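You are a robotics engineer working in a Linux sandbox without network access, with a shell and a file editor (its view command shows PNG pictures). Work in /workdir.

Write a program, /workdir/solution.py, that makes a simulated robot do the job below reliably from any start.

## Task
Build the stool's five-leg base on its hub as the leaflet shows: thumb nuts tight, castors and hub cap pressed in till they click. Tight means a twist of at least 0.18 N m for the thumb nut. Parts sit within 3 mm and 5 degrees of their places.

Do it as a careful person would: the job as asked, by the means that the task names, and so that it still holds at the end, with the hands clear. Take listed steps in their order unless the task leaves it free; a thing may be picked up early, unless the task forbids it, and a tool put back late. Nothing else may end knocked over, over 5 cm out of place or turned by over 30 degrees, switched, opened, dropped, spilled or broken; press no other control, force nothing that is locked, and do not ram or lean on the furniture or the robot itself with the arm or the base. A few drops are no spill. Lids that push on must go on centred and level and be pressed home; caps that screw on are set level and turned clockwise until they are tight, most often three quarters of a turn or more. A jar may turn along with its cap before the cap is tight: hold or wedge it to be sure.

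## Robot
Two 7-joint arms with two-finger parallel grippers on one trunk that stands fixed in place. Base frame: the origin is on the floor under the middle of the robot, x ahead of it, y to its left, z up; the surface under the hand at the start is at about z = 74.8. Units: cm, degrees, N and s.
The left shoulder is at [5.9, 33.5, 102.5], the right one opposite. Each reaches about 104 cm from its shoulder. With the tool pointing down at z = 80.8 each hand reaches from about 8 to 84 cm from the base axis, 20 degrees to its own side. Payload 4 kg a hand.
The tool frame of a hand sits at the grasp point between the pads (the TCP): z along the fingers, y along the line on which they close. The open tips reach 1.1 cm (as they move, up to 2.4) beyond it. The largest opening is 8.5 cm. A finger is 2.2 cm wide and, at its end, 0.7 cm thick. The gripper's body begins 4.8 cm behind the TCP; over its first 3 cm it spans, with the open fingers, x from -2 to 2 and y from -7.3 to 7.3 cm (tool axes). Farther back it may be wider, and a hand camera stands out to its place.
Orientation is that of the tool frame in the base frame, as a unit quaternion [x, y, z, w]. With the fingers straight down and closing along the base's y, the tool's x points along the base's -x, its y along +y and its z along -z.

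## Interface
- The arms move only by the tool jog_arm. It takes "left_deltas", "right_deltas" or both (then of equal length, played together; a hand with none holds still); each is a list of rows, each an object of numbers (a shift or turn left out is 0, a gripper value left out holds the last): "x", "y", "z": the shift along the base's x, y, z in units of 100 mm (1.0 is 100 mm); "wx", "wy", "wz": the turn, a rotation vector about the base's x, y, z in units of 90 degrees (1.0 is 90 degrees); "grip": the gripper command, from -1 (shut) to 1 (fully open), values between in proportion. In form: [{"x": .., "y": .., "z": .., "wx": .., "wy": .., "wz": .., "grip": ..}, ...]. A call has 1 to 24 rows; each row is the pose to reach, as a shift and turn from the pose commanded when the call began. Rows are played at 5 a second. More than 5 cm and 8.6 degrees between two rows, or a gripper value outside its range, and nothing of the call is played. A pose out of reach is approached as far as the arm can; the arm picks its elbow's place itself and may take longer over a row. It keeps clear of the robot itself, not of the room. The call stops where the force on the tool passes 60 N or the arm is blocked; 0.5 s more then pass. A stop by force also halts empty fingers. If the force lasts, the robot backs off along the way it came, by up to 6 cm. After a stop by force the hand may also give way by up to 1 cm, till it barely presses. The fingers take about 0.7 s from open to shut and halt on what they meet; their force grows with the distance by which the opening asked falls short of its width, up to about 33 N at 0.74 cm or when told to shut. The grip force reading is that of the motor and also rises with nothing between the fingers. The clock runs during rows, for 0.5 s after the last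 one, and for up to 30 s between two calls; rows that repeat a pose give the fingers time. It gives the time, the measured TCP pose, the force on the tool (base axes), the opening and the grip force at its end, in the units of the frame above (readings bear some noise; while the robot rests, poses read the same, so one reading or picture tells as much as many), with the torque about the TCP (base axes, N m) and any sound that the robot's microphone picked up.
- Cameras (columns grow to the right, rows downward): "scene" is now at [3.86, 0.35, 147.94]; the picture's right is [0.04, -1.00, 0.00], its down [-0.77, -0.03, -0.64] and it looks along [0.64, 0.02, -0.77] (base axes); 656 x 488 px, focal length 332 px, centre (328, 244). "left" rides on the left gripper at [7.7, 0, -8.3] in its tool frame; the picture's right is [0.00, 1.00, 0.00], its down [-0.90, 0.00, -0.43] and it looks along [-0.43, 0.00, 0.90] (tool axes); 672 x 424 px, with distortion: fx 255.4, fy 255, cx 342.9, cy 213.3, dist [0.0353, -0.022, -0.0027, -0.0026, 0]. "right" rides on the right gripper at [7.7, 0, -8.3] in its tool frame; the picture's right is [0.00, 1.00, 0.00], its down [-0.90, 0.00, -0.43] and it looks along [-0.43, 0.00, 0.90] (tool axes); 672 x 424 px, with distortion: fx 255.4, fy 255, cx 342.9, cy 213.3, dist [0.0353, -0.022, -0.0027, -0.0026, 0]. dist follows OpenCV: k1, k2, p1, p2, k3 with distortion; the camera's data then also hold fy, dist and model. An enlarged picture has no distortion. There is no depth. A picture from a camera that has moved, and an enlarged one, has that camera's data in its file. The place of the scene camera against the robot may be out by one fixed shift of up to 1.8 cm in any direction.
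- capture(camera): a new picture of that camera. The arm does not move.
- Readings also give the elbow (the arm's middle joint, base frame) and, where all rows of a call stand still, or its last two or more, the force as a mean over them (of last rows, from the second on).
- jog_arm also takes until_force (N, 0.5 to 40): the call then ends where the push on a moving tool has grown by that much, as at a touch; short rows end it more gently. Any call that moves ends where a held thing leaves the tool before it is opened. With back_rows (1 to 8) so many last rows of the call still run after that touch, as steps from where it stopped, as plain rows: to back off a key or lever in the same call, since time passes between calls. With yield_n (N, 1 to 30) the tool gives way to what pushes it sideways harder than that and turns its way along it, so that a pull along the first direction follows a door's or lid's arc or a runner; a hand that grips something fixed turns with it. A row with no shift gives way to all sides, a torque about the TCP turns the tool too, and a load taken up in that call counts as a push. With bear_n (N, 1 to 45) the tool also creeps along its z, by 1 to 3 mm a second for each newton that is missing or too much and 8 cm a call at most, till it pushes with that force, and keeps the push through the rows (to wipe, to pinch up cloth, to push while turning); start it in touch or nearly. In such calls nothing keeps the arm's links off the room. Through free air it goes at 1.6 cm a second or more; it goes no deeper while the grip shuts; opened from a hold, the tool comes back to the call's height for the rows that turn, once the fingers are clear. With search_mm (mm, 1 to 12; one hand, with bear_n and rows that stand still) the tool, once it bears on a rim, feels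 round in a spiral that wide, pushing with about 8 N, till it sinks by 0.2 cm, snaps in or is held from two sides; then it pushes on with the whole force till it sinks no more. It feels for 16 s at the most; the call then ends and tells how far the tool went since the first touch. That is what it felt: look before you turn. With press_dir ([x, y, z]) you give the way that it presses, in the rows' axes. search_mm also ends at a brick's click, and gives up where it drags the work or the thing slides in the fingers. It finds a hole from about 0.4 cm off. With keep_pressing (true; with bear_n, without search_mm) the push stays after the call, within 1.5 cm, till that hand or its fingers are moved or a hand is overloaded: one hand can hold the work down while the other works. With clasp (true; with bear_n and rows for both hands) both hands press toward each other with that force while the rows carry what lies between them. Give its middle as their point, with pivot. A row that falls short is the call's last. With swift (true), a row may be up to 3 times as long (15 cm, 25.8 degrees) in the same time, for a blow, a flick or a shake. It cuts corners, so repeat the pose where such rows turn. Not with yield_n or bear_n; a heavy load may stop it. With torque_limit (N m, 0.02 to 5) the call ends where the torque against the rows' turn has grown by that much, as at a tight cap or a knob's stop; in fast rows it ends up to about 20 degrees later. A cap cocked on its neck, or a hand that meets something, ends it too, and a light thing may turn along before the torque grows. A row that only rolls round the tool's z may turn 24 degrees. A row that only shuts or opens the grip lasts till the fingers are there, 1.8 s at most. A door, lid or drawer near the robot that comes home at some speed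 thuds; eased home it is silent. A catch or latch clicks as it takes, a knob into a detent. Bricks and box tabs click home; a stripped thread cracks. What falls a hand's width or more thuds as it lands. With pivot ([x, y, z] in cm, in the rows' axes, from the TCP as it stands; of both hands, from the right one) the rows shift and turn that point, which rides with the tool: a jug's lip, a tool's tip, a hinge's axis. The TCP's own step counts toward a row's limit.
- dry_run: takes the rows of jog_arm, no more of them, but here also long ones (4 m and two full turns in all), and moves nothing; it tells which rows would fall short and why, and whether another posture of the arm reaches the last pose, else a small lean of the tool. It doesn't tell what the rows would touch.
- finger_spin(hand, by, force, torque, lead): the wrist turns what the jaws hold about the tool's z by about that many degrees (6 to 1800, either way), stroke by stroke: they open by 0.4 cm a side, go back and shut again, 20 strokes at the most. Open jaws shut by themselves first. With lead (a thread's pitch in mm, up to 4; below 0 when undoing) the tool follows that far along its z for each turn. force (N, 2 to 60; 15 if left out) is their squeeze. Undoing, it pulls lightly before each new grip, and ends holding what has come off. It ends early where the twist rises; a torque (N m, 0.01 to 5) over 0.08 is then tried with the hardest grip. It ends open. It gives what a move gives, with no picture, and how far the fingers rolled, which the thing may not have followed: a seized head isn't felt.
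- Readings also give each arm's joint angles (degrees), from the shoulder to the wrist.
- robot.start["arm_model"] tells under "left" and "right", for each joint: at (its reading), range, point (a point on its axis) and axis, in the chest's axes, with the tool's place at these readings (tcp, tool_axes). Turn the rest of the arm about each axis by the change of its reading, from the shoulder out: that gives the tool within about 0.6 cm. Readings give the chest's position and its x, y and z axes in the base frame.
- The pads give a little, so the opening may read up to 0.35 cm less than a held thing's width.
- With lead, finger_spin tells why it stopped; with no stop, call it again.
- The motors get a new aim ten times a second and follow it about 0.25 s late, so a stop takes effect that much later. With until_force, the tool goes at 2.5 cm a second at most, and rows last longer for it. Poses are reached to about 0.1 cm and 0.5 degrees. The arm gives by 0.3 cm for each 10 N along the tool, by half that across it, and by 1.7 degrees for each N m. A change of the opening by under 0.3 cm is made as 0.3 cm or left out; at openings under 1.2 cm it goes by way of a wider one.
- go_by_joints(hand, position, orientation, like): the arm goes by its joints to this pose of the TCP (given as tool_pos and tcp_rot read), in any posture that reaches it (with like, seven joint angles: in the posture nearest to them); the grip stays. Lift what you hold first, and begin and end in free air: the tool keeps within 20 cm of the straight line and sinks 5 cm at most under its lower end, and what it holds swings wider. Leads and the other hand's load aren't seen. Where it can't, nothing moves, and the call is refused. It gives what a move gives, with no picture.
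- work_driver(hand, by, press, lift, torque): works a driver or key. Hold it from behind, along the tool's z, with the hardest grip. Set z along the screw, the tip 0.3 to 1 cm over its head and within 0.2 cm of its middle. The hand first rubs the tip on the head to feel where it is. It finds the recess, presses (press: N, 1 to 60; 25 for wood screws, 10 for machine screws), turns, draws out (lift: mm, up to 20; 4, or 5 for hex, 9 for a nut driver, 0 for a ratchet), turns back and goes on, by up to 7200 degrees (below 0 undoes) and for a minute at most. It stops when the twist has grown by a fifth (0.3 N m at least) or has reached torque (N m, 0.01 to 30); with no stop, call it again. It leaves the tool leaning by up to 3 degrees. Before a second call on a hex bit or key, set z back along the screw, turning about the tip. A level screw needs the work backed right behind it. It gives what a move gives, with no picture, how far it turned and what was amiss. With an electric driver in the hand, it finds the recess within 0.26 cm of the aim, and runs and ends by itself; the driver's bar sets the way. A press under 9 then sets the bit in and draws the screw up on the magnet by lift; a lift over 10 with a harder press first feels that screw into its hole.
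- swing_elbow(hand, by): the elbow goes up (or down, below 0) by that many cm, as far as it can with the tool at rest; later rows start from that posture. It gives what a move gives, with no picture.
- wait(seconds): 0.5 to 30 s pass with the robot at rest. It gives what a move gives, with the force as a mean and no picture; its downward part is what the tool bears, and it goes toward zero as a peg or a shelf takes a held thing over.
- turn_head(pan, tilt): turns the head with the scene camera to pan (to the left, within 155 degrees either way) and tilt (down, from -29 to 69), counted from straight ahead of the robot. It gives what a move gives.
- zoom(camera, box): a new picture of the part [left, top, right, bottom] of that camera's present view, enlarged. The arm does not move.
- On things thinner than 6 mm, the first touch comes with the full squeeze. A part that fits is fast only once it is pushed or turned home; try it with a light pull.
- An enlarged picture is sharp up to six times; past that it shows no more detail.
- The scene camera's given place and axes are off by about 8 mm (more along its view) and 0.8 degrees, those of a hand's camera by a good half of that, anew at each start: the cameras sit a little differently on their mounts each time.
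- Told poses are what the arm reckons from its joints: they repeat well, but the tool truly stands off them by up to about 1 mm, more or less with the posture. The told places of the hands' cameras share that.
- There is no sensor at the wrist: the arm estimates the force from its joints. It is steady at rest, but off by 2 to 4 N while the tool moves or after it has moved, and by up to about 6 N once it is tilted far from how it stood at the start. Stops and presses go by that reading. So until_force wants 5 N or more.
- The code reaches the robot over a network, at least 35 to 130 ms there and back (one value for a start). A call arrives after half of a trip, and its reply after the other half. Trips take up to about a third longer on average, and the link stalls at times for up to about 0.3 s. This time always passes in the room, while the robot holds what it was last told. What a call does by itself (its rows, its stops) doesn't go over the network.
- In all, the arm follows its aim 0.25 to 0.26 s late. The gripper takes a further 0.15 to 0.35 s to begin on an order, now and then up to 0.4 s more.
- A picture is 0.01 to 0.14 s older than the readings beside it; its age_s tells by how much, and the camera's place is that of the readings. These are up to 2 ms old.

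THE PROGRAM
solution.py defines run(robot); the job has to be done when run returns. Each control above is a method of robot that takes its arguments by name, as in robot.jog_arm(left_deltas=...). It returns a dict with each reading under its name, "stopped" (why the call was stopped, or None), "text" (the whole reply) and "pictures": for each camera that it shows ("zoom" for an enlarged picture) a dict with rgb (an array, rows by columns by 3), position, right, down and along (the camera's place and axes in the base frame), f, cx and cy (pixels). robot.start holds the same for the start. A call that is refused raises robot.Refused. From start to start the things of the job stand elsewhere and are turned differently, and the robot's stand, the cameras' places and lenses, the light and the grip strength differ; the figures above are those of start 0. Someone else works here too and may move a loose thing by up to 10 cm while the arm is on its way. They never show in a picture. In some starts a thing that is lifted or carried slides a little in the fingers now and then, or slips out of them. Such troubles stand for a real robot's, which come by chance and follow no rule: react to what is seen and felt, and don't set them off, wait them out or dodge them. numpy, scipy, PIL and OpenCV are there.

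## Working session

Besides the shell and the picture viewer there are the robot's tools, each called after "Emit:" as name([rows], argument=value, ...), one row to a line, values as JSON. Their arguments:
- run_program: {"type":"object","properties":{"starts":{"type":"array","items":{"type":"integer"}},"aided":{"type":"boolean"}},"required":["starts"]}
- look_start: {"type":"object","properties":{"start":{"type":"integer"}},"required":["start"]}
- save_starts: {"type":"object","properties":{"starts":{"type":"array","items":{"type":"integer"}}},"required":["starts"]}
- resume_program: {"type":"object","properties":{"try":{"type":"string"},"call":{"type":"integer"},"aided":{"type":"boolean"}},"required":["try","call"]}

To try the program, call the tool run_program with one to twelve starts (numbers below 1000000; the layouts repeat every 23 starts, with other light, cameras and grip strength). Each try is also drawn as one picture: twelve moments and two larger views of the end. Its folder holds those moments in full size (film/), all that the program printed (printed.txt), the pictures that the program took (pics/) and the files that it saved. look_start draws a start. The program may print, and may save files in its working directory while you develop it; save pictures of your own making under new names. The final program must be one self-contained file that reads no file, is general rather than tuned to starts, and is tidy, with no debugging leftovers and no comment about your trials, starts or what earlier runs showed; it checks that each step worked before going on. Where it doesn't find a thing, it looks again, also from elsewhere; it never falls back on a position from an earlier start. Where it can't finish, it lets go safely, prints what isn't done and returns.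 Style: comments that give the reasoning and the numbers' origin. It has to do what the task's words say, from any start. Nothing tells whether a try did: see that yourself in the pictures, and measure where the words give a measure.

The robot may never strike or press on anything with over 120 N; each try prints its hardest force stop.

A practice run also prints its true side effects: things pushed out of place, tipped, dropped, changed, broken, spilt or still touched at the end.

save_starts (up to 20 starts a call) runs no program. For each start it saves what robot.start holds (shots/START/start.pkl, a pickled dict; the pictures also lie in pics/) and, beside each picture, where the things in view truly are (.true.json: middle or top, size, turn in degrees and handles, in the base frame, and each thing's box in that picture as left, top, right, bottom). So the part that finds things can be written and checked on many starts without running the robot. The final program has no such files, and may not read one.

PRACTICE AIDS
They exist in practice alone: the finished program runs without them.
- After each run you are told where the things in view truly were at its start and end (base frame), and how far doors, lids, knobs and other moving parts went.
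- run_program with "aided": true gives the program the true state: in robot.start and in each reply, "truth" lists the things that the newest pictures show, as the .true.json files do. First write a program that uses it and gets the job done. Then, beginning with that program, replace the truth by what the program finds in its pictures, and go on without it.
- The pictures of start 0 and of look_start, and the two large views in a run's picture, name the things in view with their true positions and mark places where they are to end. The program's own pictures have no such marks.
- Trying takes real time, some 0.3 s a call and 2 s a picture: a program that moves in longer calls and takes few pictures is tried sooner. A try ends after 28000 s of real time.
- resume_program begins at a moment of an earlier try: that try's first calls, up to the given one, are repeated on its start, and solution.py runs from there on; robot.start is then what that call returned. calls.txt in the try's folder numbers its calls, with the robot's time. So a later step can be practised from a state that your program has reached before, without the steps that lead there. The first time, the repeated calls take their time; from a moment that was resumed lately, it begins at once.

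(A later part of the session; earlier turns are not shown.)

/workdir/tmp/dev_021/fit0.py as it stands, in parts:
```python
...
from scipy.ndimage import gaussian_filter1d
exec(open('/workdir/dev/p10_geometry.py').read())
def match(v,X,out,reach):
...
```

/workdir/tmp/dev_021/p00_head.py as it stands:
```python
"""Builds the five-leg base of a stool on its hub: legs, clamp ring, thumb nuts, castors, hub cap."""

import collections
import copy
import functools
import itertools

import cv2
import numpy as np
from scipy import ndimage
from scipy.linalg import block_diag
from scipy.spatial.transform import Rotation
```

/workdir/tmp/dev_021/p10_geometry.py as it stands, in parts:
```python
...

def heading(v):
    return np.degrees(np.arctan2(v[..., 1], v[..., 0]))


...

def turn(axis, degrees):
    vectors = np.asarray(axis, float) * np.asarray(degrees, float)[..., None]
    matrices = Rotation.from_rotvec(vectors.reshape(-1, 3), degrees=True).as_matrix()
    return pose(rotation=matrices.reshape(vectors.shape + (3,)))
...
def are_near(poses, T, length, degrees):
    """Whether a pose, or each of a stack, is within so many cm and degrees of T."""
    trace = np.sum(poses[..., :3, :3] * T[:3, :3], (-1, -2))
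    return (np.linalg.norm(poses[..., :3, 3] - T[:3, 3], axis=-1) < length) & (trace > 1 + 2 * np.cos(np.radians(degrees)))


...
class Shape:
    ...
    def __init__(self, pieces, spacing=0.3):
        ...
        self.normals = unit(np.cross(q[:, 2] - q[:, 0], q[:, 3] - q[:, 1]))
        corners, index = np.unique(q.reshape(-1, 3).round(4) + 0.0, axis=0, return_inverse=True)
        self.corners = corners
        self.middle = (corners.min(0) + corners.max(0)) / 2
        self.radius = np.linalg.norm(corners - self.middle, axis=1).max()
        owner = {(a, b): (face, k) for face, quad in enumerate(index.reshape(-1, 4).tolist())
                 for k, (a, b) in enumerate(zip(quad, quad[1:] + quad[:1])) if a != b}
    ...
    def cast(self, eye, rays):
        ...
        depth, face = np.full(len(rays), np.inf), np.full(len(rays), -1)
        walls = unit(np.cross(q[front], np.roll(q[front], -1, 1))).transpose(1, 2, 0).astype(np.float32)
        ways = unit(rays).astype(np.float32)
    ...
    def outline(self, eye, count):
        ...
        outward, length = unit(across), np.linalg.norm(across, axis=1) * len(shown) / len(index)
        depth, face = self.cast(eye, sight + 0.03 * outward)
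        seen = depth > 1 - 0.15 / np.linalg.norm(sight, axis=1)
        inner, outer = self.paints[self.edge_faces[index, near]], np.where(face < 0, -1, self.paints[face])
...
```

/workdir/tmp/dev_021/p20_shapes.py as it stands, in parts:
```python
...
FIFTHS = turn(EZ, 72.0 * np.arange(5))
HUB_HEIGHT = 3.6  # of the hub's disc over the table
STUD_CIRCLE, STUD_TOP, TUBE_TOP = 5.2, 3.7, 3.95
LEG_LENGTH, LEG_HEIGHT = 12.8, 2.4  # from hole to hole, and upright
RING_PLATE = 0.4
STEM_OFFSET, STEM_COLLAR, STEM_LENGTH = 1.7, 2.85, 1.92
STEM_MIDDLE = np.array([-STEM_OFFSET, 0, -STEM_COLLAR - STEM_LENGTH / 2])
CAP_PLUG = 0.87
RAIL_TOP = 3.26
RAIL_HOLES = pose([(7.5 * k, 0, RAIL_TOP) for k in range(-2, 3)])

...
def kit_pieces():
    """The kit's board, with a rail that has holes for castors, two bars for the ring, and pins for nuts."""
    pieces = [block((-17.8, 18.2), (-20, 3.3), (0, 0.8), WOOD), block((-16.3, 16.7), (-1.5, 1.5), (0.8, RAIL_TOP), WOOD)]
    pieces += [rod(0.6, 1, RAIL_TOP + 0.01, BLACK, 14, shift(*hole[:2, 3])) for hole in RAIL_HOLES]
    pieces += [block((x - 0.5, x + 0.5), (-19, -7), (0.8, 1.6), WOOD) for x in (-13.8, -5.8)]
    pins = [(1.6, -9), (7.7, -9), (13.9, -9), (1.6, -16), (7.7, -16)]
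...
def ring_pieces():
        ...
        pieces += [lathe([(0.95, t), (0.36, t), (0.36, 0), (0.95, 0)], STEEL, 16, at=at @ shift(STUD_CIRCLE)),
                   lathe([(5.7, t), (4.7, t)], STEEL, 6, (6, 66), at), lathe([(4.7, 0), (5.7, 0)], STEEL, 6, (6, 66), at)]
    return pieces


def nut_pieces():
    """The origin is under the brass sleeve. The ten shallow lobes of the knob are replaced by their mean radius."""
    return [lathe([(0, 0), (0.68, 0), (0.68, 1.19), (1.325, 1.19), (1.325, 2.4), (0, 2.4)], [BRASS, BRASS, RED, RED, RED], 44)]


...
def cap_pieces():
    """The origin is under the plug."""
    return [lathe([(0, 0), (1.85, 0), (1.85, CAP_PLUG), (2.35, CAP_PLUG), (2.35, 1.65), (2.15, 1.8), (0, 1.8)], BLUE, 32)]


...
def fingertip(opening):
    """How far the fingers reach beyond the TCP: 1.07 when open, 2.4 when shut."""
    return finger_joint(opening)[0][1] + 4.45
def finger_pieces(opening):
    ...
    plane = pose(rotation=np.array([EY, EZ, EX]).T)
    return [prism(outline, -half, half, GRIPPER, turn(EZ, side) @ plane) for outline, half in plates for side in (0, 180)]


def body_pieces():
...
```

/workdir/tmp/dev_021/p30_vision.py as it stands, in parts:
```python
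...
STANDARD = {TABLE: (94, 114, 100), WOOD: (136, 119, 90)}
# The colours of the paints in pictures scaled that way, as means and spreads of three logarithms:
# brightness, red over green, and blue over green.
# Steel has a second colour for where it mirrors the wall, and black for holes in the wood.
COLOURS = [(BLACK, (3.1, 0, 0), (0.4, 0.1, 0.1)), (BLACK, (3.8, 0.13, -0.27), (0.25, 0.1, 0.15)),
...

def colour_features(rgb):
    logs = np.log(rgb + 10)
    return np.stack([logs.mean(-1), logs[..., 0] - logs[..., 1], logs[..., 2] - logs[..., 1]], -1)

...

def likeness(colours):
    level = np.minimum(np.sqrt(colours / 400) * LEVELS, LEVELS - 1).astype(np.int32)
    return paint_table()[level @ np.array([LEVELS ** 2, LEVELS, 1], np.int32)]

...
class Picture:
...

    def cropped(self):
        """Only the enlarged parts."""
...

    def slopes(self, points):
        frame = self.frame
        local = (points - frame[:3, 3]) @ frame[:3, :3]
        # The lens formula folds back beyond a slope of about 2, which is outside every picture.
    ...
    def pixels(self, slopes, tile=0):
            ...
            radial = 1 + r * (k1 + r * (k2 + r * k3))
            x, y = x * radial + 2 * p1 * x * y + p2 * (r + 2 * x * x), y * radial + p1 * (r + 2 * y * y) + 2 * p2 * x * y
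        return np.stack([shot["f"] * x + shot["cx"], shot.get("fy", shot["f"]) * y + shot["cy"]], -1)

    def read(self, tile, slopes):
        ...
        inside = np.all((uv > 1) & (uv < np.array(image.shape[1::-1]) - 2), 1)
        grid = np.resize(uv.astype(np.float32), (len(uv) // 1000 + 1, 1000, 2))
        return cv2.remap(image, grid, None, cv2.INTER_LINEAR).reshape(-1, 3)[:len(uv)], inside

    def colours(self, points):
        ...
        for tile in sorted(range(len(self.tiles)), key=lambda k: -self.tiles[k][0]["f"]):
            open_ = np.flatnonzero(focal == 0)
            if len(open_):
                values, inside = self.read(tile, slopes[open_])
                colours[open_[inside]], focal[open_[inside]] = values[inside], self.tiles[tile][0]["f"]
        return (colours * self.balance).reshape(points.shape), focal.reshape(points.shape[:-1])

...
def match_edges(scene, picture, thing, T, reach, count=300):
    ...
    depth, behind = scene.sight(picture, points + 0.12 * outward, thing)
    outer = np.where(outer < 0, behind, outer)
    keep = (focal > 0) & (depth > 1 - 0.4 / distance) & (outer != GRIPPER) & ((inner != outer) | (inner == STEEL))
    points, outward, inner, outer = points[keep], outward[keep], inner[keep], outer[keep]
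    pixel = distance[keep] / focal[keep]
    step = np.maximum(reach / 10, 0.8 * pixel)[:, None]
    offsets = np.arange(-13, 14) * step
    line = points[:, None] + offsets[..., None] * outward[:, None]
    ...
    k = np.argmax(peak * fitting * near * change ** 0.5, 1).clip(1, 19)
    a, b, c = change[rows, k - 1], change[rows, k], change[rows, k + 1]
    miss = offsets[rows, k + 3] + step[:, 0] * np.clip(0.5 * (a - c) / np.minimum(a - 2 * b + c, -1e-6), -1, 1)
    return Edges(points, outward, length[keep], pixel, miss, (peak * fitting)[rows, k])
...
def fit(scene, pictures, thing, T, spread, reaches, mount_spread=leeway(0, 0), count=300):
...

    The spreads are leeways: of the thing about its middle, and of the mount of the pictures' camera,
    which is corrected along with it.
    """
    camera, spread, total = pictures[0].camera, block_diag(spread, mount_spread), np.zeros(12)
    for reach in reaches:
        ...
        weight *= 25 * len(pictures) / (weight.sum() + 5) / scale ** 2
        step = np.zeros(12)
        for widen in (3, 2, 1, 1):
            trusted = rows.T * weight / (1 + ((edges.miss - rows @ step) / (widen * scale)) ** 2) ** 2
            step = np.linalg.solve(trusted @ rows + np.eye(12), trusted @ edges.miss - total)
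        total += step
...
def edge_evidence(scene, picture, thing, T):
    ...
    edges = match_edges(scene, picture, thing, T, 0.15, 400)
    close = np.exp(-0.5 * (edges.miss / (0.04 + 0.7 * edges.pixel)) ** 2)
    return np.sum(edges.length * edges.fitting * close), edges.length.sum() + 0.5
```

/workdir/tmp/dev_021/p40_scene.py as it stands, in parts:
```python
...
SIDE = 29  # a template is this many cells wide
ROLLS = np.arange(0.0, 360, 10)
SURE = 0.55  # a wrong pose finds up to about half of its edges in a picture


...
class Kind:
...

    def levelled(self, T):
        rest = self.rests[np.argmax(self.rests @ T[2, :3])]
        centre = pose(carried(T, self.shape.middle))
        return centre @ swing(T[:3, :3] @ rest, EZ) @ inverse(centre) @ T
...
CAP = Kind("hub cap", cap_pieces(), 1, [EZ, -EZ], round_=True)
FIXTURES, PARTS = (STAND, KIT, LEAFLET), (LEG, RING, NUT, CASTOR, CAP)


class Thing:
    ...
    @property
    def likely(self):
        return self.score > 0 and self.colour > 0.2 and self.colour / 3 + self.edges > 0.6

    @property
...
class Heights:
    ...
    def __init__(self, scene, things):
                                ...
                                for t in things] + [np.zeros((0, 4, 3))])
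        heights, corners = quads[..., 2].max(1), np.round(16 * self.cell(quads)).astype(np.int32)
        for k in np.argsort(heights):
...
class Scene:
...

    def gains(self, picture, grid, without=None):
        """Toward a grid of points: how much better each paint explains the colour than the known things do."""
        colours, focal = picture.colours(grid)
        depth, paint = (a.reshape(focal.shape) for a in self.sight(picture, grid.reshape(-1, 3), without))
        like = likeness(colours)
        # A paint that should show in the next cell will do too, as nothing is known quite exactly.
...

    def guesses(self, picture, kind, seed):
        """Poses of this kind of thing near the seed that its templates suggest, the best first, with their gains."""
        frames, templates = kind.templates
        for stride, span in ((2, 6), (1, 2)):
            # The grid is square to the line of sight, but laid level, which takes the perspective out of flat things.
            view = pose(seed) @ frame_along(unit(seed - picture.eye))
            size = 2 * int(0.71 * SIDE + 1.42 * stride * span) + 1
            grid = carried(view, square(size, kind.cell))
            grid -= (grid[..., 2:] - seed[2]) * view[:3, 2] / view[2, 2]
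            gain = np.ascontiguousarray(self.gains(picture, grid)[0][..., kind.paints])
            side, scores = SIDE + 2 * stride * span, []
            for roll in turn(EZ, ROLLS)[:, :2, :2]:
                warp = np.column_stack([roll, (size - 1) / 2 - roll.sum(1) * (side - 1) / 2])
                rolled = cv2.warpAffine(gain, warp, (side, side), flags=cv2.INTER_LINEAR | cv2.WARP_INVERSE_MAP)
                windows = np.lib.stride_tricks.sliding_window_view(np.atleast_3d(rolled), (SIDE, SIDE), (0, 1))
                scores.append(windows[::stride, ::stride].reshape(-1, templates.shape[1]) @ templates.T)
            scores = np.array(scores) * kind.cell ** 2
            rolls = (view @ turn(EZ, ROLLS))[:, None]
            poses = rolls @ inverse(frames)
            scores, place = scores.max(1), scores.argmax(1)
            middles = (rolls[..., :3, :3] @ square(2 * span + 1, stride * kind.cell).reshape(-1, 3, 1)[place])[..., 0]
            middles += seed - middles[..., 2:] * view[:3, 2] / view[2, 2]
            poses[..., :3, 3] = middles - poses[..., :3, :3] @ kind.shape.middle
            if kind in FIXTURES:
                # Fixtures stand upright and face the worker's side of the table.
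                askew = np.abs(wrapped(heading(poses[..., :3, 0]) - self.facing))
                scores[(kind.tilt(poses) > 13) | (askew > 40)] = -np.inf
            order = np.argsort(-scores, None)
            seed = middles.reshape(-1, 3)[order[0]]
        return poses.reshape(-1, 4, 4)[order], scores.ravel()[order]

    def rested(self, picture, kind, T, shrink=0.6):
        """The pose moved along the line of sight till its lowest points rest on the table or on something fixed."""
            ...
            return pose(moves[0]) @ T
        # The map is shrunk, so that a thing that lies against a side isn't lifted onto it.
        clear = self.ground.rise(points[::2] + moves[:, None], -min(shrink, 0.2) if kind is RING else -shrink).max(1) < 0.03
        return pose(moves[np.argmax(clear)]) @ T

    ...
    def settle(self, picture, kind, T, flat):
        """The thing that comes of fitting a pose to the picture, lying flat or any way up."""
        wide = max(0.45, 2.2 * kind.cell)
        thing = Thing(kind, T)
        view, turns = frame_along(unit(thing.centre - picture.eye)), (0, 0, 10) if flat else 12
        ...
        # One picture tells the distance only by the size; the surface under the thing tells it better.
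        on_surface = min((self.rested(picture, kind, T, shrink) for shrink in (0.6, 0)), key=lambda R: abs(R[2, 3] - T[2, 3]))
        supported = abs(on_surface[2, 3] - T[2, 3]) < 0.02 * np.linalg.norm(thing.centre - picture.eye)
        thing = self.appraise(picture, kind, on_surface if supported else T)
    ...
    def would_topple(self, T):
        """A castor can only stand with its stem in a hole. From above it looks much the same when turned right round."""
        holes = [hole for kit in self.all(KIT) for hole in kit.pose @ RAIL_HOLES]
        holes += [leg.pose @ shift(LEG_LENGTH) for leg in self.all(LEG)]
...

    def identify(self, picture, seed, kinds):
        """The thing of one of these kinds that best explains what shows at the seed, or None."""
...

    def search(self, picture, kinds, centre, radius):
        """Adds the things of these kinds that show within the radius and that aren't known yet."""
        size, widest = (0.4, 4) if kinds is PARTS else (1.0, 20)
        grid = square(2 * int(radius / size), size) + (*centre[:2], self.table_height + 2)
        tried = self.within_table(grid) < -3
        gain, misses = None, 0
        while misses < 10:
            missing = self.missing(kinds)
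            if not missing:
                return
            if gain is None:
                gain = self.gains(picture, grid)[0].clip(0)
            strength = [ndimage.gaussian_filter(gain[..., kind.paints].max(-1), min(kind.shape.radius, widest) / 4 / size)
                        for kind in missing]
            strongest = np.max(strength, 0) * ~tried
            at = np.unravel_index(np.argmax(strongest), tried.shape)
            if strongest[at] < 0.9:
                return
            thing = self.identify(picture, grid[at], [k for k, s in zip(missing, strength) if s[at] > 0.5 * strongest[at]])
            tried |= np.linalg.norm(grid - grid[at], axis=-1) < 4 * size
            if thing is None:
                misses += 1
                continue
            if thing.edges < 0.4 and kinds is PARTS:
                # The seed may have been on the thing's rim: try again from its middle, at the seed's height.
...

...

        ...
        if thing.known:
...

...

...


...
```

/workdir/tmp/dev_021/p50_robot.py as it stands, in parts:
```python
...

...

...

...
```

```bash
cd /workdir; cat > tmp/e1.py <<'E'
exec(open('/workdir/tmp/ed.py').read())
open('/workdir/dev/p00_head.py','w').write('''"""Builds the five-leg base of a stool on its hub: legs, clamp ring, thumb nuts, castors, hub cap.

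The cameras give no depth, so every thing is a small painted mesh that is fitted to the pictures. The head
finds what is on the table; the hand cameras, set right on the hub, then look at each part before it is
taken, while it hangs over its place, and after it has been let go. A planner chooses one move at a time
from what was last seen. A part that lies wrongly, that somebody has moved or that has slipped out of
the fingers is therefore no special case: it is stood up on the way, in the kit's rail or on the table.
"""

import collections
import copy
import functools
import itertools

import cv2
import numpy as np
from scipy import ndimage
from scipy.linalg import block_diag
from scipy.spatial.transform import Rotation
''')
f='p10_geometry.py'
sub(f,'''    trace = np.sum(poses[..., :3, :3] * T[:3, :3], (-1, -2))
    return (np.linalg.norm(poses[..., :3, 3] - T[:3, 3], axis=-1) < length) & (trace > 1 + 2 * np.cos(np.radians(degrees)))
''','''    distance = np.linalg.norm(poses[..., :3, 3] - T[:3, 3], axis=-1)
    trace = np.sum(poses[..., :3, :3] * T[:3, :3], (-1, -2))
    return (distance < length) & (trace > 1 + 2 * np.cos(np.radians(degrees)))
''')
sub(f,'''def heading(v):
''','''def heading(v):
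    """The direction of a vector as seen from above, anticlockwise from x."""
''')
sub(f,'''def turn(axis, degrees):
''','''def turn(axis, degrees):
    """A turn about an axis through the origin, or a stack of them from an array of angles."""
''')
sub(f,'''        corners, index = np.unique(q.reshape(-1, 3).round(4) + 0.0, axis=0, return_inverse=True)
        self.corners = corners
        self.middle = (corners.min(0) + corners.max(0)) / 2
        self.radius = np.linalg.norm(corners - self.middle, axis=1).max()
        owner''','''        self.corners, index = np.unique(q.reshape(-1, 3).round(4) + 0.0, axis=0, return_inverse=True)
        self.middle = (self.corners.min(0) + self.corners.max(0)) / 2
        self.radius = np.linalg.norm(self.corners - self.middle, axis=1).max()
        # Two faces meet where they run through the same pair of corners in opposite ways.
        owner''')
sub(f,'''        walls = unit(np.cross(q[front]''','''        # A ray meets a face if it lies inside the four planes through the eye and the face's sides.
        walls = unit(np.cross(q[front]''')
sub(f,'''        depth, face = self.cast(eye, sight + 0.03 * outward)
''','''        # A ray just outside the edge tells whether the shape hides it, and what of the shape lies behind it.
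        depth, face = self.cast(eye, sight + 0.03 * outward)
''')

f='p20_shapes.py'
sub(f,'''HUB_HEIGHT = 3.6  # of the hub's disc over the table
STUD_CIRCLE, STUD_TOP, TUBE_TOP = 5.2, 3.7, 3.95
LEG_LENGTH, LEG_HEIGHT = 12.8, 2.4  # from hole to hole, and upright
RING_PLATE = 0.4
STEM_OFFSET, STEM_COLLAR, STEM_LENGTH = 1.7, 2.85, 1.92
STEM_MIDDLE = np.array([-STEM_OFFSET, 0, -STEM_COLLAR - STEM_LENGTH / 2])
CAP_PLUG = 0.87
RAIL_TOP = 3.26
''','''HUB_HEIGHT = 3.6  # of the hub's disc over the table
STUD_CIRCLE, STUD_TOP, TUBE_TOP = 5.2, 3.7, 3.95  # a radius, and two heights over the disc
LEG_LENGTH, LEG_HEIGHT = 12.8, 2.4  # from hole to hole, and upright
RING_PLATE = 0.4  # its thickness
STEM_OFFSET, STEM_COLLAR, STEM_LENGTH = 1.7, 2.85, 1.92  # a castor's collar lies so far beside and under its axle
STEM_MIDDLE = np.array([-STEM_OFFSET, 0, -STEM_COLLAR - STEM_LENGTH / 2])
CAP_PLUG = 0.87  # how deep the cap goes into the hub's tube
RAIL_TOP = 3.26  # of the kit's rail over the table
''')
sub(f,'''    pieces = [block((-17.8, 18.2), (-20, 3.3), (0, 0.8), WOOD), block((-16.3, 16.7), (-1.5, 1.5), (0.8, RAIL_TOP), WOOD)]
''','''    pieces = [block((-17.8, 18.2), (-20, 3.3), (0, 0.8), WOOD),
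              block((-16.3, 16.7), (-1.5, 1.5), (0.8, RAIL_TOP), WOOD)]
''')
sub(f,'''                   lathe([(5.7, t), (4.7, t)], STEEL, 6, (6, 66), at), lathe([(4.7, 0), (5.7, 0)], STEEL, 6, (6, 66), at)]
''','''                   lathe([(5.7, t), (4.7, t)], STEEL, 6, (6, 66), at),
                   lathe([(4.7, 0), (5.7, 0)], STEEL, 6, (6, 66), at)]
''')
sub(f,'''    return [lathe([(0, 0), (0.68, 0), (0.68, 1.19), (1.325, 1.19), (1.325, 2.4), (0, 2.4)], [BRASS, BRASS, RED, RED, RED], 44)]
''','''    profile = [(0, 0), (0.68, 0), (0.68, 1.19), (1.325, 1.19), (1.325, 2.4), (0, 2.4)]
    return [lathe(profile, [BRASS, BRASS, RED, RED, RED], 44)]
''')
sub(f,'''    return [lathe([(0, 0), (1.85, 0), (1.85, CAP_PLUG), (2.35, CAP_PLUG), (2.35, 1.65), (2.15, 1.8), (0, 1.8)], BLUE, 32)]
''','''    profile = [(0, 0), (1.85, 0), (1.85, CAP_PLUG), (2.35, CAP_PLUG), (2.35, 1.65), (2.15, 1.8), (0, 1.8)]
    return [lathe(profile, BLUE, 32)]
''')
sub(f,'''    return [prism(outline, -half, half, GRIPPER, turn(EZ, side) @ plane) for outline, half in plates for side in (0, 180)]
''','''    return [prism(outline, -half, half, GRIPPER, turn(EZ, side) @ plane)
            for outline, half in plates for side in (0, 180)]
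''')
sub(f,'''    """How far the fingers reach beyond the TCP: 1.07 when open, 2.4 when shut."""''','''    """How far the fingers reach beyond the TCP: as the task says, 1.1 cm when open and 2.4 when shut."""''')

f='p30_vision.py'
sub(f,'''# The colours of the paints in pictures scaled that way, as means and spreads of three logarithms:
# brightness, red over green, and blue over green.
''','''# The colours of the paints, measured in pictures scaled that way, as means and spreads of three logarithms:
# brightness, red over green, and blue over green.
''')
sub(f,'''def colour_features(rgb):
    logs = np.log(rgb + 10)
''','''def colour_features(rgb):
    logs = np.log(rgb + 10)  # the 10 keeps the grain of dark places from counting as colour
''')
sub(f,'''def likeness(colours):
''','''def likeness(colours):
    """The rows of the paint table for these colours."""
''')
sub(f,'''    def slopes(self, points):
''','''    def slopes(self, points):
        """The ways to these points, as x and y over z in the camera's frame."""
''')
sub(f,'''            x, y = x * radial + 2 * p1 * x * y + p2 * (r + 2 * x * x), y * radial + p1 * (r + 2 * y * y) + 2 * p2 * x * y
''','''            x, y = (x * radial + 2 * p1 * x * y + p2 * (r + 2 * x * x),
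                    y * radial + 2 * p2 * x * y + p1 * (r + 2 * y * y))
''')
sub(f,'''        grid = np.resize(uv.astype(np.float32), (len(uv) // 1000 + 1, 1000, 2))
''','''        grid = np.resize(uv.astype(np.float32), (len(uv) // 1000 + 1, 1000, 2))  # remap takes no very long rows
''')
sub(f,'''            open_ = np.flatnonzero(focal == 0)
            if len(open_):
                values, inside = self.read(tile, slopes[open_])
                colours[open_[inside]], focal[open_[inside]] = values[inside], self.tiles[tile][0]["f"]
''','''            unread = np.flatnonzero(focal == 0)
            if len(unread):
                values, inside = self.read(tile, slopes[unread])
                colours[unread[inside]], focal[unread[inside]] = values[inside], self.tiles[tile][0]["f"]
''')
sub(f,'''    def cropped(self):''','''    def sees_from_above(self, points):
        """Whether the lines of sight fall by 20 degrees or more. Flatter ones show things against the room."""
        return angle_between(self.eye - points, EZ) < 70

    def cropped(self):''')
sub(f,'''    outer = np.where(outer < 0, behind, outer)
    keep''','''    outer = np.where(outer < 0, behind, outer)
    # Edges are of no use if they are hidden, or lie before the gripper or before their own paint.
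    keep''')
sub(f,'''    step = np.maximum(reach / 10, 0.8 * pixel)[:, None]
''','''    # The picture is read along a line across each edge: ten steps each way, and three more for the filters.
    step = np.maximum(reach / 10, 0.8 * pixel)[:, None]
''')
sub(f,'''    a, b, c = change[rows, k - 1], change[rows, k], change[rows, k + 1]
''','''    # A parabola through the peak and its neighbours places the edge between the steps.
    a, b, c = change[rows, k - 1], change[rows, k], change[rows, k + 1]
''')
sub(f,'''    The spreads are leeways: of the thing about its middle, and of the mount of the pictures' camera,
    which is corrected along with it.
''','''    The spreads are leeways: of the thing about its middle, and of the mount of the pictures' camera,
    which is corrected along with it. There is one round for each reach: the first is about as wide as
    the pose may be off, and the last ones are narrow, so that nearby edges of other things drop out.
''')
sub(f,'''        step = np.zeros(12)
        for widen in (3, 2, 1, 1):
''','''        step = np.zeros(12)
        # Least squares, repeated with less and less weight on edges that disagree with the rest.
        for widen in (3, 2, 1, 1):
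''')
sub(f,'''    close = np.exp(-0.5 * (edges.miss / (0.04 + 0.7 * edges.pixel)) ** 2)
    return np.sum(edges.length * edges.fitting * close), edges.length.sum() + 0.5
''','''    # The meshes are good to about 0.04 cm, and an edge is found to about 0.7 pixels.
    close = np.exp(-0.5 * (edges.miss / (0.04 + 0.7 * edges.pixel)) ** 2)
    return np.sum(edges.length * edges.fitting * close), edges.length.sum() + 0.5


def edge_share(scene, picture, thing, T):
    return np.divide(*edge_evidence(scene, picture, thing, T))
''')
E
python tmp/e1.py; grep -n "np.divide(\*edge_evidence" dev/p*.py | cut -c1-150; python - <<'E'
import pickle,glob
for f in sorted(glob.glob('/workdir/tmp/sv*.pkl')):
    th=pickle.load(open(f,'rb'))[0]; print(f[-8:], sorted((round(e,2),n) for n,T,e in th)[:4])
E
```

```text
dev/p30_vision.py:231:    return np.divide(*edge_evidence(scene, picture, thing, T))
dev/p40_scene.py:365:        agrees = np.divide(*edge_evidence(self, picture, thing, T)) > 0.4
dev/p70_job.py:271:        shares = [np.divide(*edge_evidence(self.scene, picture, thing, option)) for option in (T, slid)]
dev/p70_job.py:359:        share = np.divide(*edge_evidence(self.scene, picture, thing, T))
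/sv0.pkl [(np.float64(0.5), 'leaflet'), (np.float64(0.51), 'hub'), (np.float64(0.52), 'castor'), (np.float64(0.6), 'clamp ring')]
/sv1.pkl [(np.float64(0.3), 'hub'), (np.float64(0.45), 'kit'), (np.float64(0.51), 'leaflet'), (np.float64(0.6), 'clamp ring')]
sv10.pkl [(np.float64(0.3), 'hub'), (np.float64(0.49), 'leaflet'), (np.float64(0.53), 'clamp ring'), (np.float64(0.59), 'kit')]
sv11.pkl [(np.float64(0.56), 'hub'), (np.float64(0.57), 'clamp ring'), (np.float64(0.64), 'kit'), (np.float64(0.72), 'leaflet')]
/sv2.pkl [(np.float64(0.43), 'hub'), (np.float64(0.51), 'leaflet'), (np.float64(0.53), 'clamp ring'), (np.float64(0.56), 'kit')]
/sv3.pkl [(np.float64(0.35), 'hub'), (np.float64(0.56), 'clamp ring'), (np.float64(0.57), 'kit'), (np.float64(0.59), 'leaflet')]
/sv4.pkl [(np.float64(0.47), 'hub'), (np.float64(0.6), 'clamp ring'), (np.float64(0.62), 'leaflet'), (np.float64(0.72), 'kit')]
/sv5.pkl [(np.float64(0.53), 'clamp ring'), (np.float64(0.55), 'kit'), (np.float64(0.57), 'hub'), (np.float64(0.74), 'castor')]
/sv6.pkl [(np.float64(0.6), 'hub'), (np.float64(0.63), 'clamp ring'), (np.float64(0.68), 'kit'), (np.float64(0.79), 'castor')]
/sv7.pkl [(np.float64(0.49), 'hub'), (np.float64(0.61), 'clamp ring'), (np.float64(0.66), 'castor'), (np.float64(0.71), 'kit')]
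/sv8.pkl [(np.float64(0.37), 'hub'), (np.float64(0.5), 'clamp ring'), (np.float64(0.54), 'kit'), (np.float64(0.55), 'leaflet')]
/sv9.pkl [(np.float64(0.34), 'hub'), (np.float64(0.41), 'kit'), (np.float64(0.5), 'leaflet'), (np.float64(0.51), 'clamp ring')]
```

```bash
cd /workdir; cat > tmp/e2.py <<'E'
exec(open('/workdir/tmp/ed.py').read())
f='p40_scene.py'
sub(f,'''ROLLS = np.arange(0.0, 360, 10)
SURE = 0.55  # a wrong pose finds up to about half of its edges in a picture
''','''ROLLS = np.arange(0.0, 360, 10)  # templates are tried at these turns about the line of sight
SURE = 0.55  # a share of a thing's edges; a wrong pose can find up to about half of them in a picture
''')
sub(f,'''    def levelled(self, T):
''','''    def levelled(self, T):
        """The nearest pose that lies flat."""
''')
sub(f,'''FIXTURES, PARTS = (STAND, KIT, LEAFLET), (LEG, RING, NUT, CASTOR, CAP)
''','''FIXTURES = STAND, KIT, LEAFLET
PARTS = LEG, RING, NUT, CASTOR, CAP  # in the leaflet's order
''')
sub(f,'''    def likely(self):
''','''    def likely(self):
        """Whether it explains the picture at all. Its colour counts up to 3, and its edges up to 1."""
''')
sub(f,'''        heights, corners = quads[..., 2].max(1)''','''        # The upward faces are painted from the lowest to the highest, and then the rail's holes are sunk.
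        heights, corners = quads[..., 2].max(1)''')
fn(f,'guesses','''    def guesses(self, picture, kind, seed):
        """Poses near the seed that this kind's templates suggest, the best first, and their gains."""
        frames, templates = kind.templates
        # First the templates are shifted widely by every other cell, and then cell by cell round the best place.
        for stride, span in ((2, 6), (1, 2)):
            # The grid is square to the line of sight, but laid level, which takes the perspective out of flat things.
            view = pose(seed) @ frame_along(unit(seed - picture.eye))
            size = 2 * int(0.71 * SIDE + 1.42 * stride * span) + 1  # wide enough to be turned by 45 degrees
            grid = carried(view, square(size, kind.cell))
            grid -= (grid[..., 2:] - seed[2]) * view[:3, 2] / view[2, 2]
            gain = np.ascontiguousarray(self.gains(picture, grid)[0][..., kind.paints])
            side, scores = SIDE + 2 * stride * span, []
            for roll in turn(EZ, ROLLS)[:, :2, :2]:
                warp = np.column_stack([roll, (size - 1) / 2 - roll.sum(1) * (side - 1) / 2])
                rolled = cv2.warpAffine(gain, warp, (side, side), flags=cv2.INTER_LINEAR | cv2.WARP_INVERSE_MAP)
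                windows = np.lib.stride_tricks.sliding_window_view(np.atleast_3d(rolled), (SIDE, SIDE), (0, 1))
                scores.append(windows[::stride, ::stride].reshape(-1, templates.shape[1]) @ templates.T)
            scores = np.array(scores) * kind.cell ** 2
            scores, place = scores.max(1), scores.argmax(1)
            rolls, shifts = (view @ turn(EZ, ROLLS))[:, None], square(2 * span + 1, stride * kind.cell)
            middles = (rolls[..., :3, :3] @ shifts.reshape(-1, 3, 1)[place])[..., 0]
            middles += seed - middles[..., 2:] * view[:3, 2] / view[2, 2]
            poses = rolls @ inverse(frames)
            poses[..., :3, 3] = middles - poses[..., :3, :3] @ kind.shape.middle
            if kind in FIXTURES:
                # Fixtures stand upright and face the worker's side of the table.
                askew = np.abs(wrapped(heading(poses[..., :3, 0]) - self.facing))
                scores[(kind.tilt(poses) > 13) | (askew > 40)] = -np.inf
            order = np.argsort(-scores, None)
            seed = middles.reshape(-1, 3)[order[0]]
        return poses.reshape(-1, 4, 4)[order], scores.ravel()[order]
''')
sub(f,'''        # The map is shrunk, so that a thing that lies against a side isn't lifted onto it.
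        clear = self.ground.rise(points[::2] + moves[:, None], -min(shrink, 0.2) if kind is RING else -shrink).max(1) < 0.03
''','''        # The map is shrunk, so that a thing that lies against a side isn't lifted onto it; but the ring's
        # bars on the kit are only 1 cm wide, and mustn't vanish.
        shrink = min(shrink, 0.2) if kind is RING else shrink
        clear = self.ground.rise(points[::2] + moves[:, None], -shrink).max(1) < 0.03
''')
sub(f,'''        wide = max(0.45, 2.2 * kind.cell)
''','''        wide = max(0.45, 2.2 * kind.cell)  # a template's guess is good to about two of its cells
''')
sub(f,'''        on_surface = min((self.rested(picture, kind, T, shrink) for shrink in (0.6, 0)), key=lambda R: abs(R[2, 3] - T[2, 3]))
''','''        options = [self.rested(picture, kind, T, shrink) for shrink in (0.6, 0)]
        on_surface = min(options, key=lambda option: abs(option[2, 3] - T[2, 3]))
''')
sub(f,'''        """A castor can only stand with its stem in a hole. From above it looks much the same when turned right round."""
''','''        """A castor hardly stands unless its stem is in a hole. From above it looks the same when turned right round."""
''')
fn(f,'identify','''    def best_match(self, picture, seed, kinds):
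        """The thing of one of these kinds that best explains what shows at the seed, or None."""
        guesses = {kind: self.guesses(picture, kind, seed) for kind in kinds}
        top = max(scores[0] for _, scores in guesses.values())
        best = None
        for flat, (kind, (poses, scores)) in itertools.product((True, False), guesses.items()):
            if not flat and (kind in FIXTURES or (best and best.edges > 0.75)):
                continue
            # The few best guesses that differ clearly are fitted. A leg has the most ways of lying flat.
            left = poses[(scores > max((0.5 if flat else 0.75) * top, 1)) & (kind.tilt(poses) < (16 if flat else 180))]
            for _ in range(6 if kind is LEG and flat else 4):
                if len(left):
                    guess = self.rested(picture, kind, kind.levelled(left[0]) if flat else left[0])
                    best = best_of([best, self.settle(picture, kind, guess, flat)])
                    left = left[turned_apart(kind, left, left[0]) > (12 if kind in FIXTURES else 30)]
        return best

    def identify(self, picture, seed, kinds):
        """The best match at the seed, or None if that is a mere patch of a part's colour without its edges."""
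        thing = self.best_match(picture, seed, kinds)
        if thing is None or thing.fixed:
            return thing
        if thing.edges < 0.4:
            # The seed may have been on the part's rim: try again from its middle, at the seed's height.
            way = thing.centre - picture.eye
            seed = thing.centre + way * (seed - thing.centre)[2] / way[2]
            thing = best_of([thing, self.best_match(picture, seed, [thing.kind])])
        return thing if thing.edges > 0.1 else None
''')
fn(f,'search','''    def search(self, picture, kinds, centre, radius):
        """Adds the things of these kinds that show within the radius and that aren't known yet."""
        size, widest = (0.4, 4) if kinds is PARTS else (1.0, 20)
        grid = square(2 * int(radius / size), size) + (*centre[:2], self.table_height + 2)
        untried = (self.within_table(grid) > -3) & picture.sees_from_above(grid)
        gain, misses = None, 0
        while misses < 10 and self.missing(kinds):
            missing = self.missing(kinds)
            if gain is None:
                gain = self.gains(picture, grid)[0].clip(0)
            # The seed is the strongest patch, of about a thing's size, of a paint that nothing known explains.
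            strength = [ndimage.gaussian_filter(gain[..., kind.paints].max(-1), min(kind.shape.radius, widest) / 4 / size)
                        for kind in missing]
            strongest = np.max(strength, 0) * untried
            at = np.unravel_index(np.argmax(strongest), untried.shape)
            if strongest[at] < 0.9:
                return
            untried &= np.linalg.norm(grid - grid[at], axis=-1) >= 4 * size
            fitting = [kind for kind, patches in zip(missing, strength) if patches[at] > 0.5 * strongest[at]]
            thing = self.identify(picture, grid[at], fitting)
            if thing:
                self.things.append(thing)
                gain = None
            else:
                misses += 1
'''.replace('''            strength = [ndimage.gaussian_filter(gain[..., kind.paints].max(-1), min(kind.shape.radius, widest) / 4 / size)
                        for kind in missing]
''','''            blurs = [min(kind.shape.radius, widest) / 4 / size for kind in missing]
            strength = [ndimage.gaussian_filter(gain[..., k.paints].max(-1), blur) for k, blur in zip(missing, blurs)]
'''))
sub(f,"np.divide(*edge_evidence(self, picture, thing, T)) > 0.4","edge_share(self, picture, thing, T) > 0.4")
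fn(f,'reconsider','''    def reconsider(self, picture, thing):
        """Fits a loose thing anew, or forgets it if the picture shows that it isn't there."""
        def away(other):
            return np.linalg.norm(other.centre - thing.centre)

        thing.known = thing.known and self.still_there(picture, thing)
        if thing.known:
            return
        self.things.remove(thing)
        kind = thing.kind
        fits = [self.settle(picture, kind, kind.levelled(thing.pose), True)] if kind.tilt(thing.pose) < 8 else []
        if not fits or fits[0].edges < 0.8:
            fits.append(self.settle(picture, kind, thing.pose, False))
        # Against the room, or against things of its own colour, only the edges can tell that it is still there.
        same = best_of(fits) or next((other for other in fits if other.edges > 0.65), None)
        agrees = same and away(same) < 0.8 and turned_apart(kind, same.pose, thing.pose) < 12
        # Some sides of a part tell little about its pose, and such a view doesn't overrule a better one at once.
        if agrees and thing.trust >= SURE:
            same.score *= 1.3
        best = same if same and same.edges > 0.7 else best_of([same, self.identify(picture, thing.centre, [kind])])
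        vacant = self.appraise(picture, kind, thing.pose).colour < 0.8
        if best and (best.trust >= min(SURE, thing.trust) or (vacant and away(best) > 2.5)):
            thing = best
        elif agrees:
            thing.seen_in = picture
        elif best or not vacant:
            thing.trust *= 0.7
        else:
            return
        self.things.append(thing)
''')
sub(f,'''            if np.linalg.norm((thing.centre - centre)[:2]) < radius and self.in_view(picture, thing) > 0.55:
                self.reconsider(picture, thing)
        # A thing that somebody has moved is up to 10 cm away.
''','''            near = np.linalg.norm((thing.centre - centre)[:2]) < radius
            if near and picture.sees_from_above(thing.centre) and self.in_view(picture, thing) > 0.55:
                self.reconsider(picture, thing)
        # The task says that somebody may move a thing by up to 10 cm.
''')
sub(f,'''    def missing(self, kinds):
''','''    def missing(self, kinds):
        """Those of the kinds of which fewer are known than the leaflet lists."""
''')
sub(f,'''    def gains(self, picture, grid, without=None):
        """Toward a grid of points: how much better each paint explains the colour than the known things do."""
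        colours, focal = picture.colours(grid)
        depth, paint = (a.reshape(focal.shape) for a in self.sight(picture, grid.reshape(-1, 3), without))
''','''    def gains(self, picture, grid):
        """Toward a grid of points: how much better each paint explains the colour than the known things do."""
        colours, focal = picture.colours(grid)
        depth, paint = (a.reshape(focal.shape) for a in self.sight(picture, grid.reshape(-1, 3)))
''')
sub(f,'''        return np.mean((picture.colours(points)[1] > 0) & (self.sight(picture, points, thing)[0] > 0.97))
''','''        return np.mean((picture.colours(points)[1] > 0) & (self.sight(picture, points, thing)[0] > 0.97))
''')

f='p50_robot.py'
sub(f,'''SHOULDER = np.array([5.9, 33.5, 102.5])  # the left one, from the task's text
UPPER_ARM, FOREARM, HAND = 42.1, 31.4, 31.0  # from the arm's model; the hand runs from the wrist to the TCP
HAND_CAMERA, HAND_CAMERA_WAY = np.array([7.7, 0, -8.3]), np.array([-0.43, 0, 0.9])  # in the tool frame, from the task's text
GIVE = 0.03  # cm per N along the tool, from the task's text
# Beside the table and out of the head's view of it; the joint angles follow from the arm's model, with the elbow up.
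PARKING, PARKED_JOINTS = np.array([30, 73, 99, 0, 0, 0, -10.0]), [-59, 24, 0, 87, 0, 69, 69]
''','''# From the task's text: the left shoulder, the hand camera in the tool frame, and the arm's give in cm per N.
SHOULDER = np.array([5.9, 33.5, 102.5])
HAND_CAMERA, HAND_CAMERA_WAY = np.array([7.7, 0, -8.3]), np.array([-0.43, 0, 0.9])
GIVE = 0.03
UPPER_ARM, FOREARM, HAND = 42.1, 31.4, 31.0  # from the arm's model; the hand runs from the wrist to the TCP
# Beside the table and out of the head's view of it; the joint angles follow from the arm's model, with the elbow up.
PARKING, PARKED_JOINTS = np.array([30, 73, 99, 0, 0, 0, -10.0]), [-59, 24, 0, 87, 0, 69, 69]
''')
sub(f,'''    """The tool's pose from seven numbers: position, lean from upright as a rotation vector, and the camera's heading."""
''','''    """The tool's pose from seven numbers: position, lean from upright (a rotation vector), the camera's heading."""
''')
sub(f,'''def tool_coordinates(T):
''','''def tool_coordinates(T):
    """The inverse of tool_pose."""
''')
sub(f,'''    """Tool poses along straight lines through these coordinates, the first left out, at most so far apart."""
''','''    """Tool poses along straight lines through these coordinates, the first left out, at most so far apart.

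    The robot allows 5 cm and 8.6 degrees between two rows.
    """
''')
sub(f,'''        points = np.vstack([pieces[0][0].reshape(-1, 3), pieces[1][0].reshape(-1, 3), shape.corners, shape.edge_points])
        return points[np.unique(np.round(points / spacing), axis=0, return_index=True)[1]]

    return np.vstack([thinned(finger_pieces(opening), 0.7) for opening in {closed, opened}]), thinned(body_pieces(), 2.0)
''','''        # The pads' corners come first, so that they are among those kept.
        points = np.vstack([*pieces[0][0], *pieces[1][0], shape.corners, shape.edge_points])
        return points[np.unique(np.round(points / spacing), axis=0, return_index=True)[1]]

    fingers = np.vstack([thinned(finger_pieces(opening), 0.7) for opening in {closed, opened}])
    return fingers, thinned(body_pieces(), 2.0)
''')
sub(f,'''    return -np.maximum(heights.rise(carried(T, fingers), margin).max(-1), heights.rise(carried(T, body), 1.0).max(-1) + 0.6)
''','''    # The body's mesh is rough, so it gets more room.
    return -np.maximum(heights.rise(carried(T, fingers), margin).max(-1),
                       heights.rise(carried(T, body), 1.0).max(-1) + 0.6)
''')
sub(f,'''    def has_clicked(self):
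''','''    def has_clicked(self):
        """Whether a catch was heard since the sounds were last cleared."""
''')
sub(f,'''        return self.gripping and self.opening > 0.9
''','''        return self.gripping and self.opening > 0.9  # the thinnest thing that is gripped is a nut's sleeve, 1.36 cm
''')
sub(f,'''        """How the arm would stand for these tool poses, with its elbow up and, as it likes it, a little outward."""
''','''        """How the arm would stand for these tool poses, with its elbow up and, as it likes it, a little outward.

        Bend, twist and roll are the angles of the wrist's joints; the stretch runs from the shoulder to the wrist.
        """
''')
fn(f,'route','''    def route(self, start, target, heights, load=np.zeros((0, 3)), roll=None):
        """The corners of a way that lifts the gripper and its load just enough to clear everything."""
        a, b = tool_coordinates(start), tool_coordinates(target)
        # The last joint can't pass its stop, so the hand may have to turn the long way round.
        now, then = self.posture(start), self.posture(target)
        expected = then.roll - (now.roll if roll is None else roll) + wrapped(then.azimuth - now.azimuth)
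        b[6] = a[6] + expected + wrapped(b[6] - a[6] - expected)
        count = int(max(np.linalg.norm((b - a)[:3]) / 2.5, np.linalg.norm((b - a)[3:]) / 7)) + 1
        line = np.linspace(a, b, count + 1)
        if count > 1:
            # The wrist goes round the shoulder, not over it; 42 cm out the upper arm slants by about 20 degrees.
            reach = self.posture(tool_pose(line)).reach
            radius = np.linalg.norm(reach, axis=1)
            least = np.linspace(*np.minimum(radius[[0, -1]], 42), count + 1)
            line[:, :3] += unit(reach) * np.maximum(0, least - radius)[:, None]
            points = carried(tool_pose(line), np.vstack([*gripper_points(4.0, 8.5), load]))
            rise = heights.rise(points, 1.6)
            # The wall is no thing to go over. Any loose thing that isn't on the map is under 6 cm high.
            rise = np.maximum(np.where(rise < 50, rise, 0) + 1.5, heights.table_height + 6 - points[..., 2])
            need = ndimage.maximum_filter1d(line[:, 2] + rise.max(1), 3)
            # The way rises once and sinks once.
            arch = np.minimum(np.maximum.accumulate(need), np.maximum.accumulate(need[::-1])[::-1])
            line[:, 2] = np.maximum(line[:, 2], arch)
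        corners = np.vstack([a, line, b])
        return corners[np.append(True, np.abs(np.diff(corners, axis=0)).max(1) > 0)]
''')
sub(f,'''    def roll(self):
''','''    def roll(self):
        """The last joint's angle, counted as in a posture."""
''')
sub(f,'''    def rows(self, start, poses):
        shifts = (poses[:, :3, 3] - start[:3, 3]) / 10
        turns = step_of(poses @ inverse(start))[:, 3:] / 90
        return [dict(zip(("x", "y", "z", "wx", "wy", "wz"), map(float, row))) for row in np.hstack([shifts, turns])]

''','')
sub(f,'''@functools.lru_cache(None)
def gripper_points''','''def as_rows(start, poses):
    """Tool poses as the robot wants them: from the start, in units of 10 cm and 90 degrees."""
    shifts = (poses[:, :3, 3] - start[:3, 3]) / 10
    turns = step_of(poses @ inverse(start))[:, 3:] / 90
    return [dict(zip(("x", "y", "z", "wx", "wy", "wz"), map(float, row))) for row in np.hstack([shifts, turns])]


@functools.lru_cache(None)
def gripper_points''')
sub(f,"self.rows(","as_rows(",0)
sub(f,'''    def travel(self, target, heights, load=np.zeros((0, 3))):
''','''    def travel(self, target, heights, load=np.zeros((0, 3))):
        """Goes to a pose over everything on the map. The load is a held part's points in the tool frame."""
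''')
sub(f,'''            corners.extend(route[np.unique(''','''            # A dry run takes long rows, but few: six to a route show which way the hand turns.
            corners.extend(route[np.unique(''')
sub(f,'''        """Presses down, and then takes the push off again."""
        self.jog([{}] * (1 if options else 7), bear_n''','''        """Presses down, and then takes the push off again. A search times itself; a plain push lasts 1.4 s."""
        self.jog([{}] * (1 if options else 7), bear_n''')
sub(f,'''        leans = np.vstack([np.zeros(3)] + [carried(turn(EZ, np.arange(0.0, 360, 45)), lean * EX) for lean in (20, 35)])
''','''        ways = turn(EZ, np.arange(0.0, 360, 45))[:, :3, 0]
        leans = np.vstack([np.zeros(3), 20 * ways, 35 * ways])
''')
sub(f,'''        """Whether the shoulder has flipped over or the elbow has drifted far aside, which the planner doesn't count on."""
''','''        """Whether the shoulder has flipped over or the elbow is far aside, which the planner doesn't count on."""
''')
sub(f,'''        """The elbow drifts aside as the arm works, which uses up the last joint's range. The planner counts on it being up."""
''','''        """The elbow drifts aside as the arm works, which uses up the last joint's range."""
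''')
sub(f,'''    def park(self, heights):
''','''    def park(self, heights):
        """Takes the hand out of the way, and leaves the arm in the posture that the planner counts on."""
''')
sub(f,'''            self.link.call("go_by_joints", hand=self.name, position=(self.parking[:3, 3] - self.offset).tolist(),
                           orientation=Rotation.from_matrix(self.parking[:3, :3]).as_quat().tolist(), like=self.parked_joints)
''','''            self.link.call("go_by_joints", hand=self.name, like=self.parked_joints,
                           position=(self.parking[:3, 3] - self.offset).tolist(),
                           orientation=Rotation.from_matrix(self.parking[:3, :3]).as_quat().tolist())
''')
E
python tmp/e2.py; awk 'length>120 {print FILENAME": "FNR": "length}' dev/p[0-5]*.py
```

```text
(no output)
```

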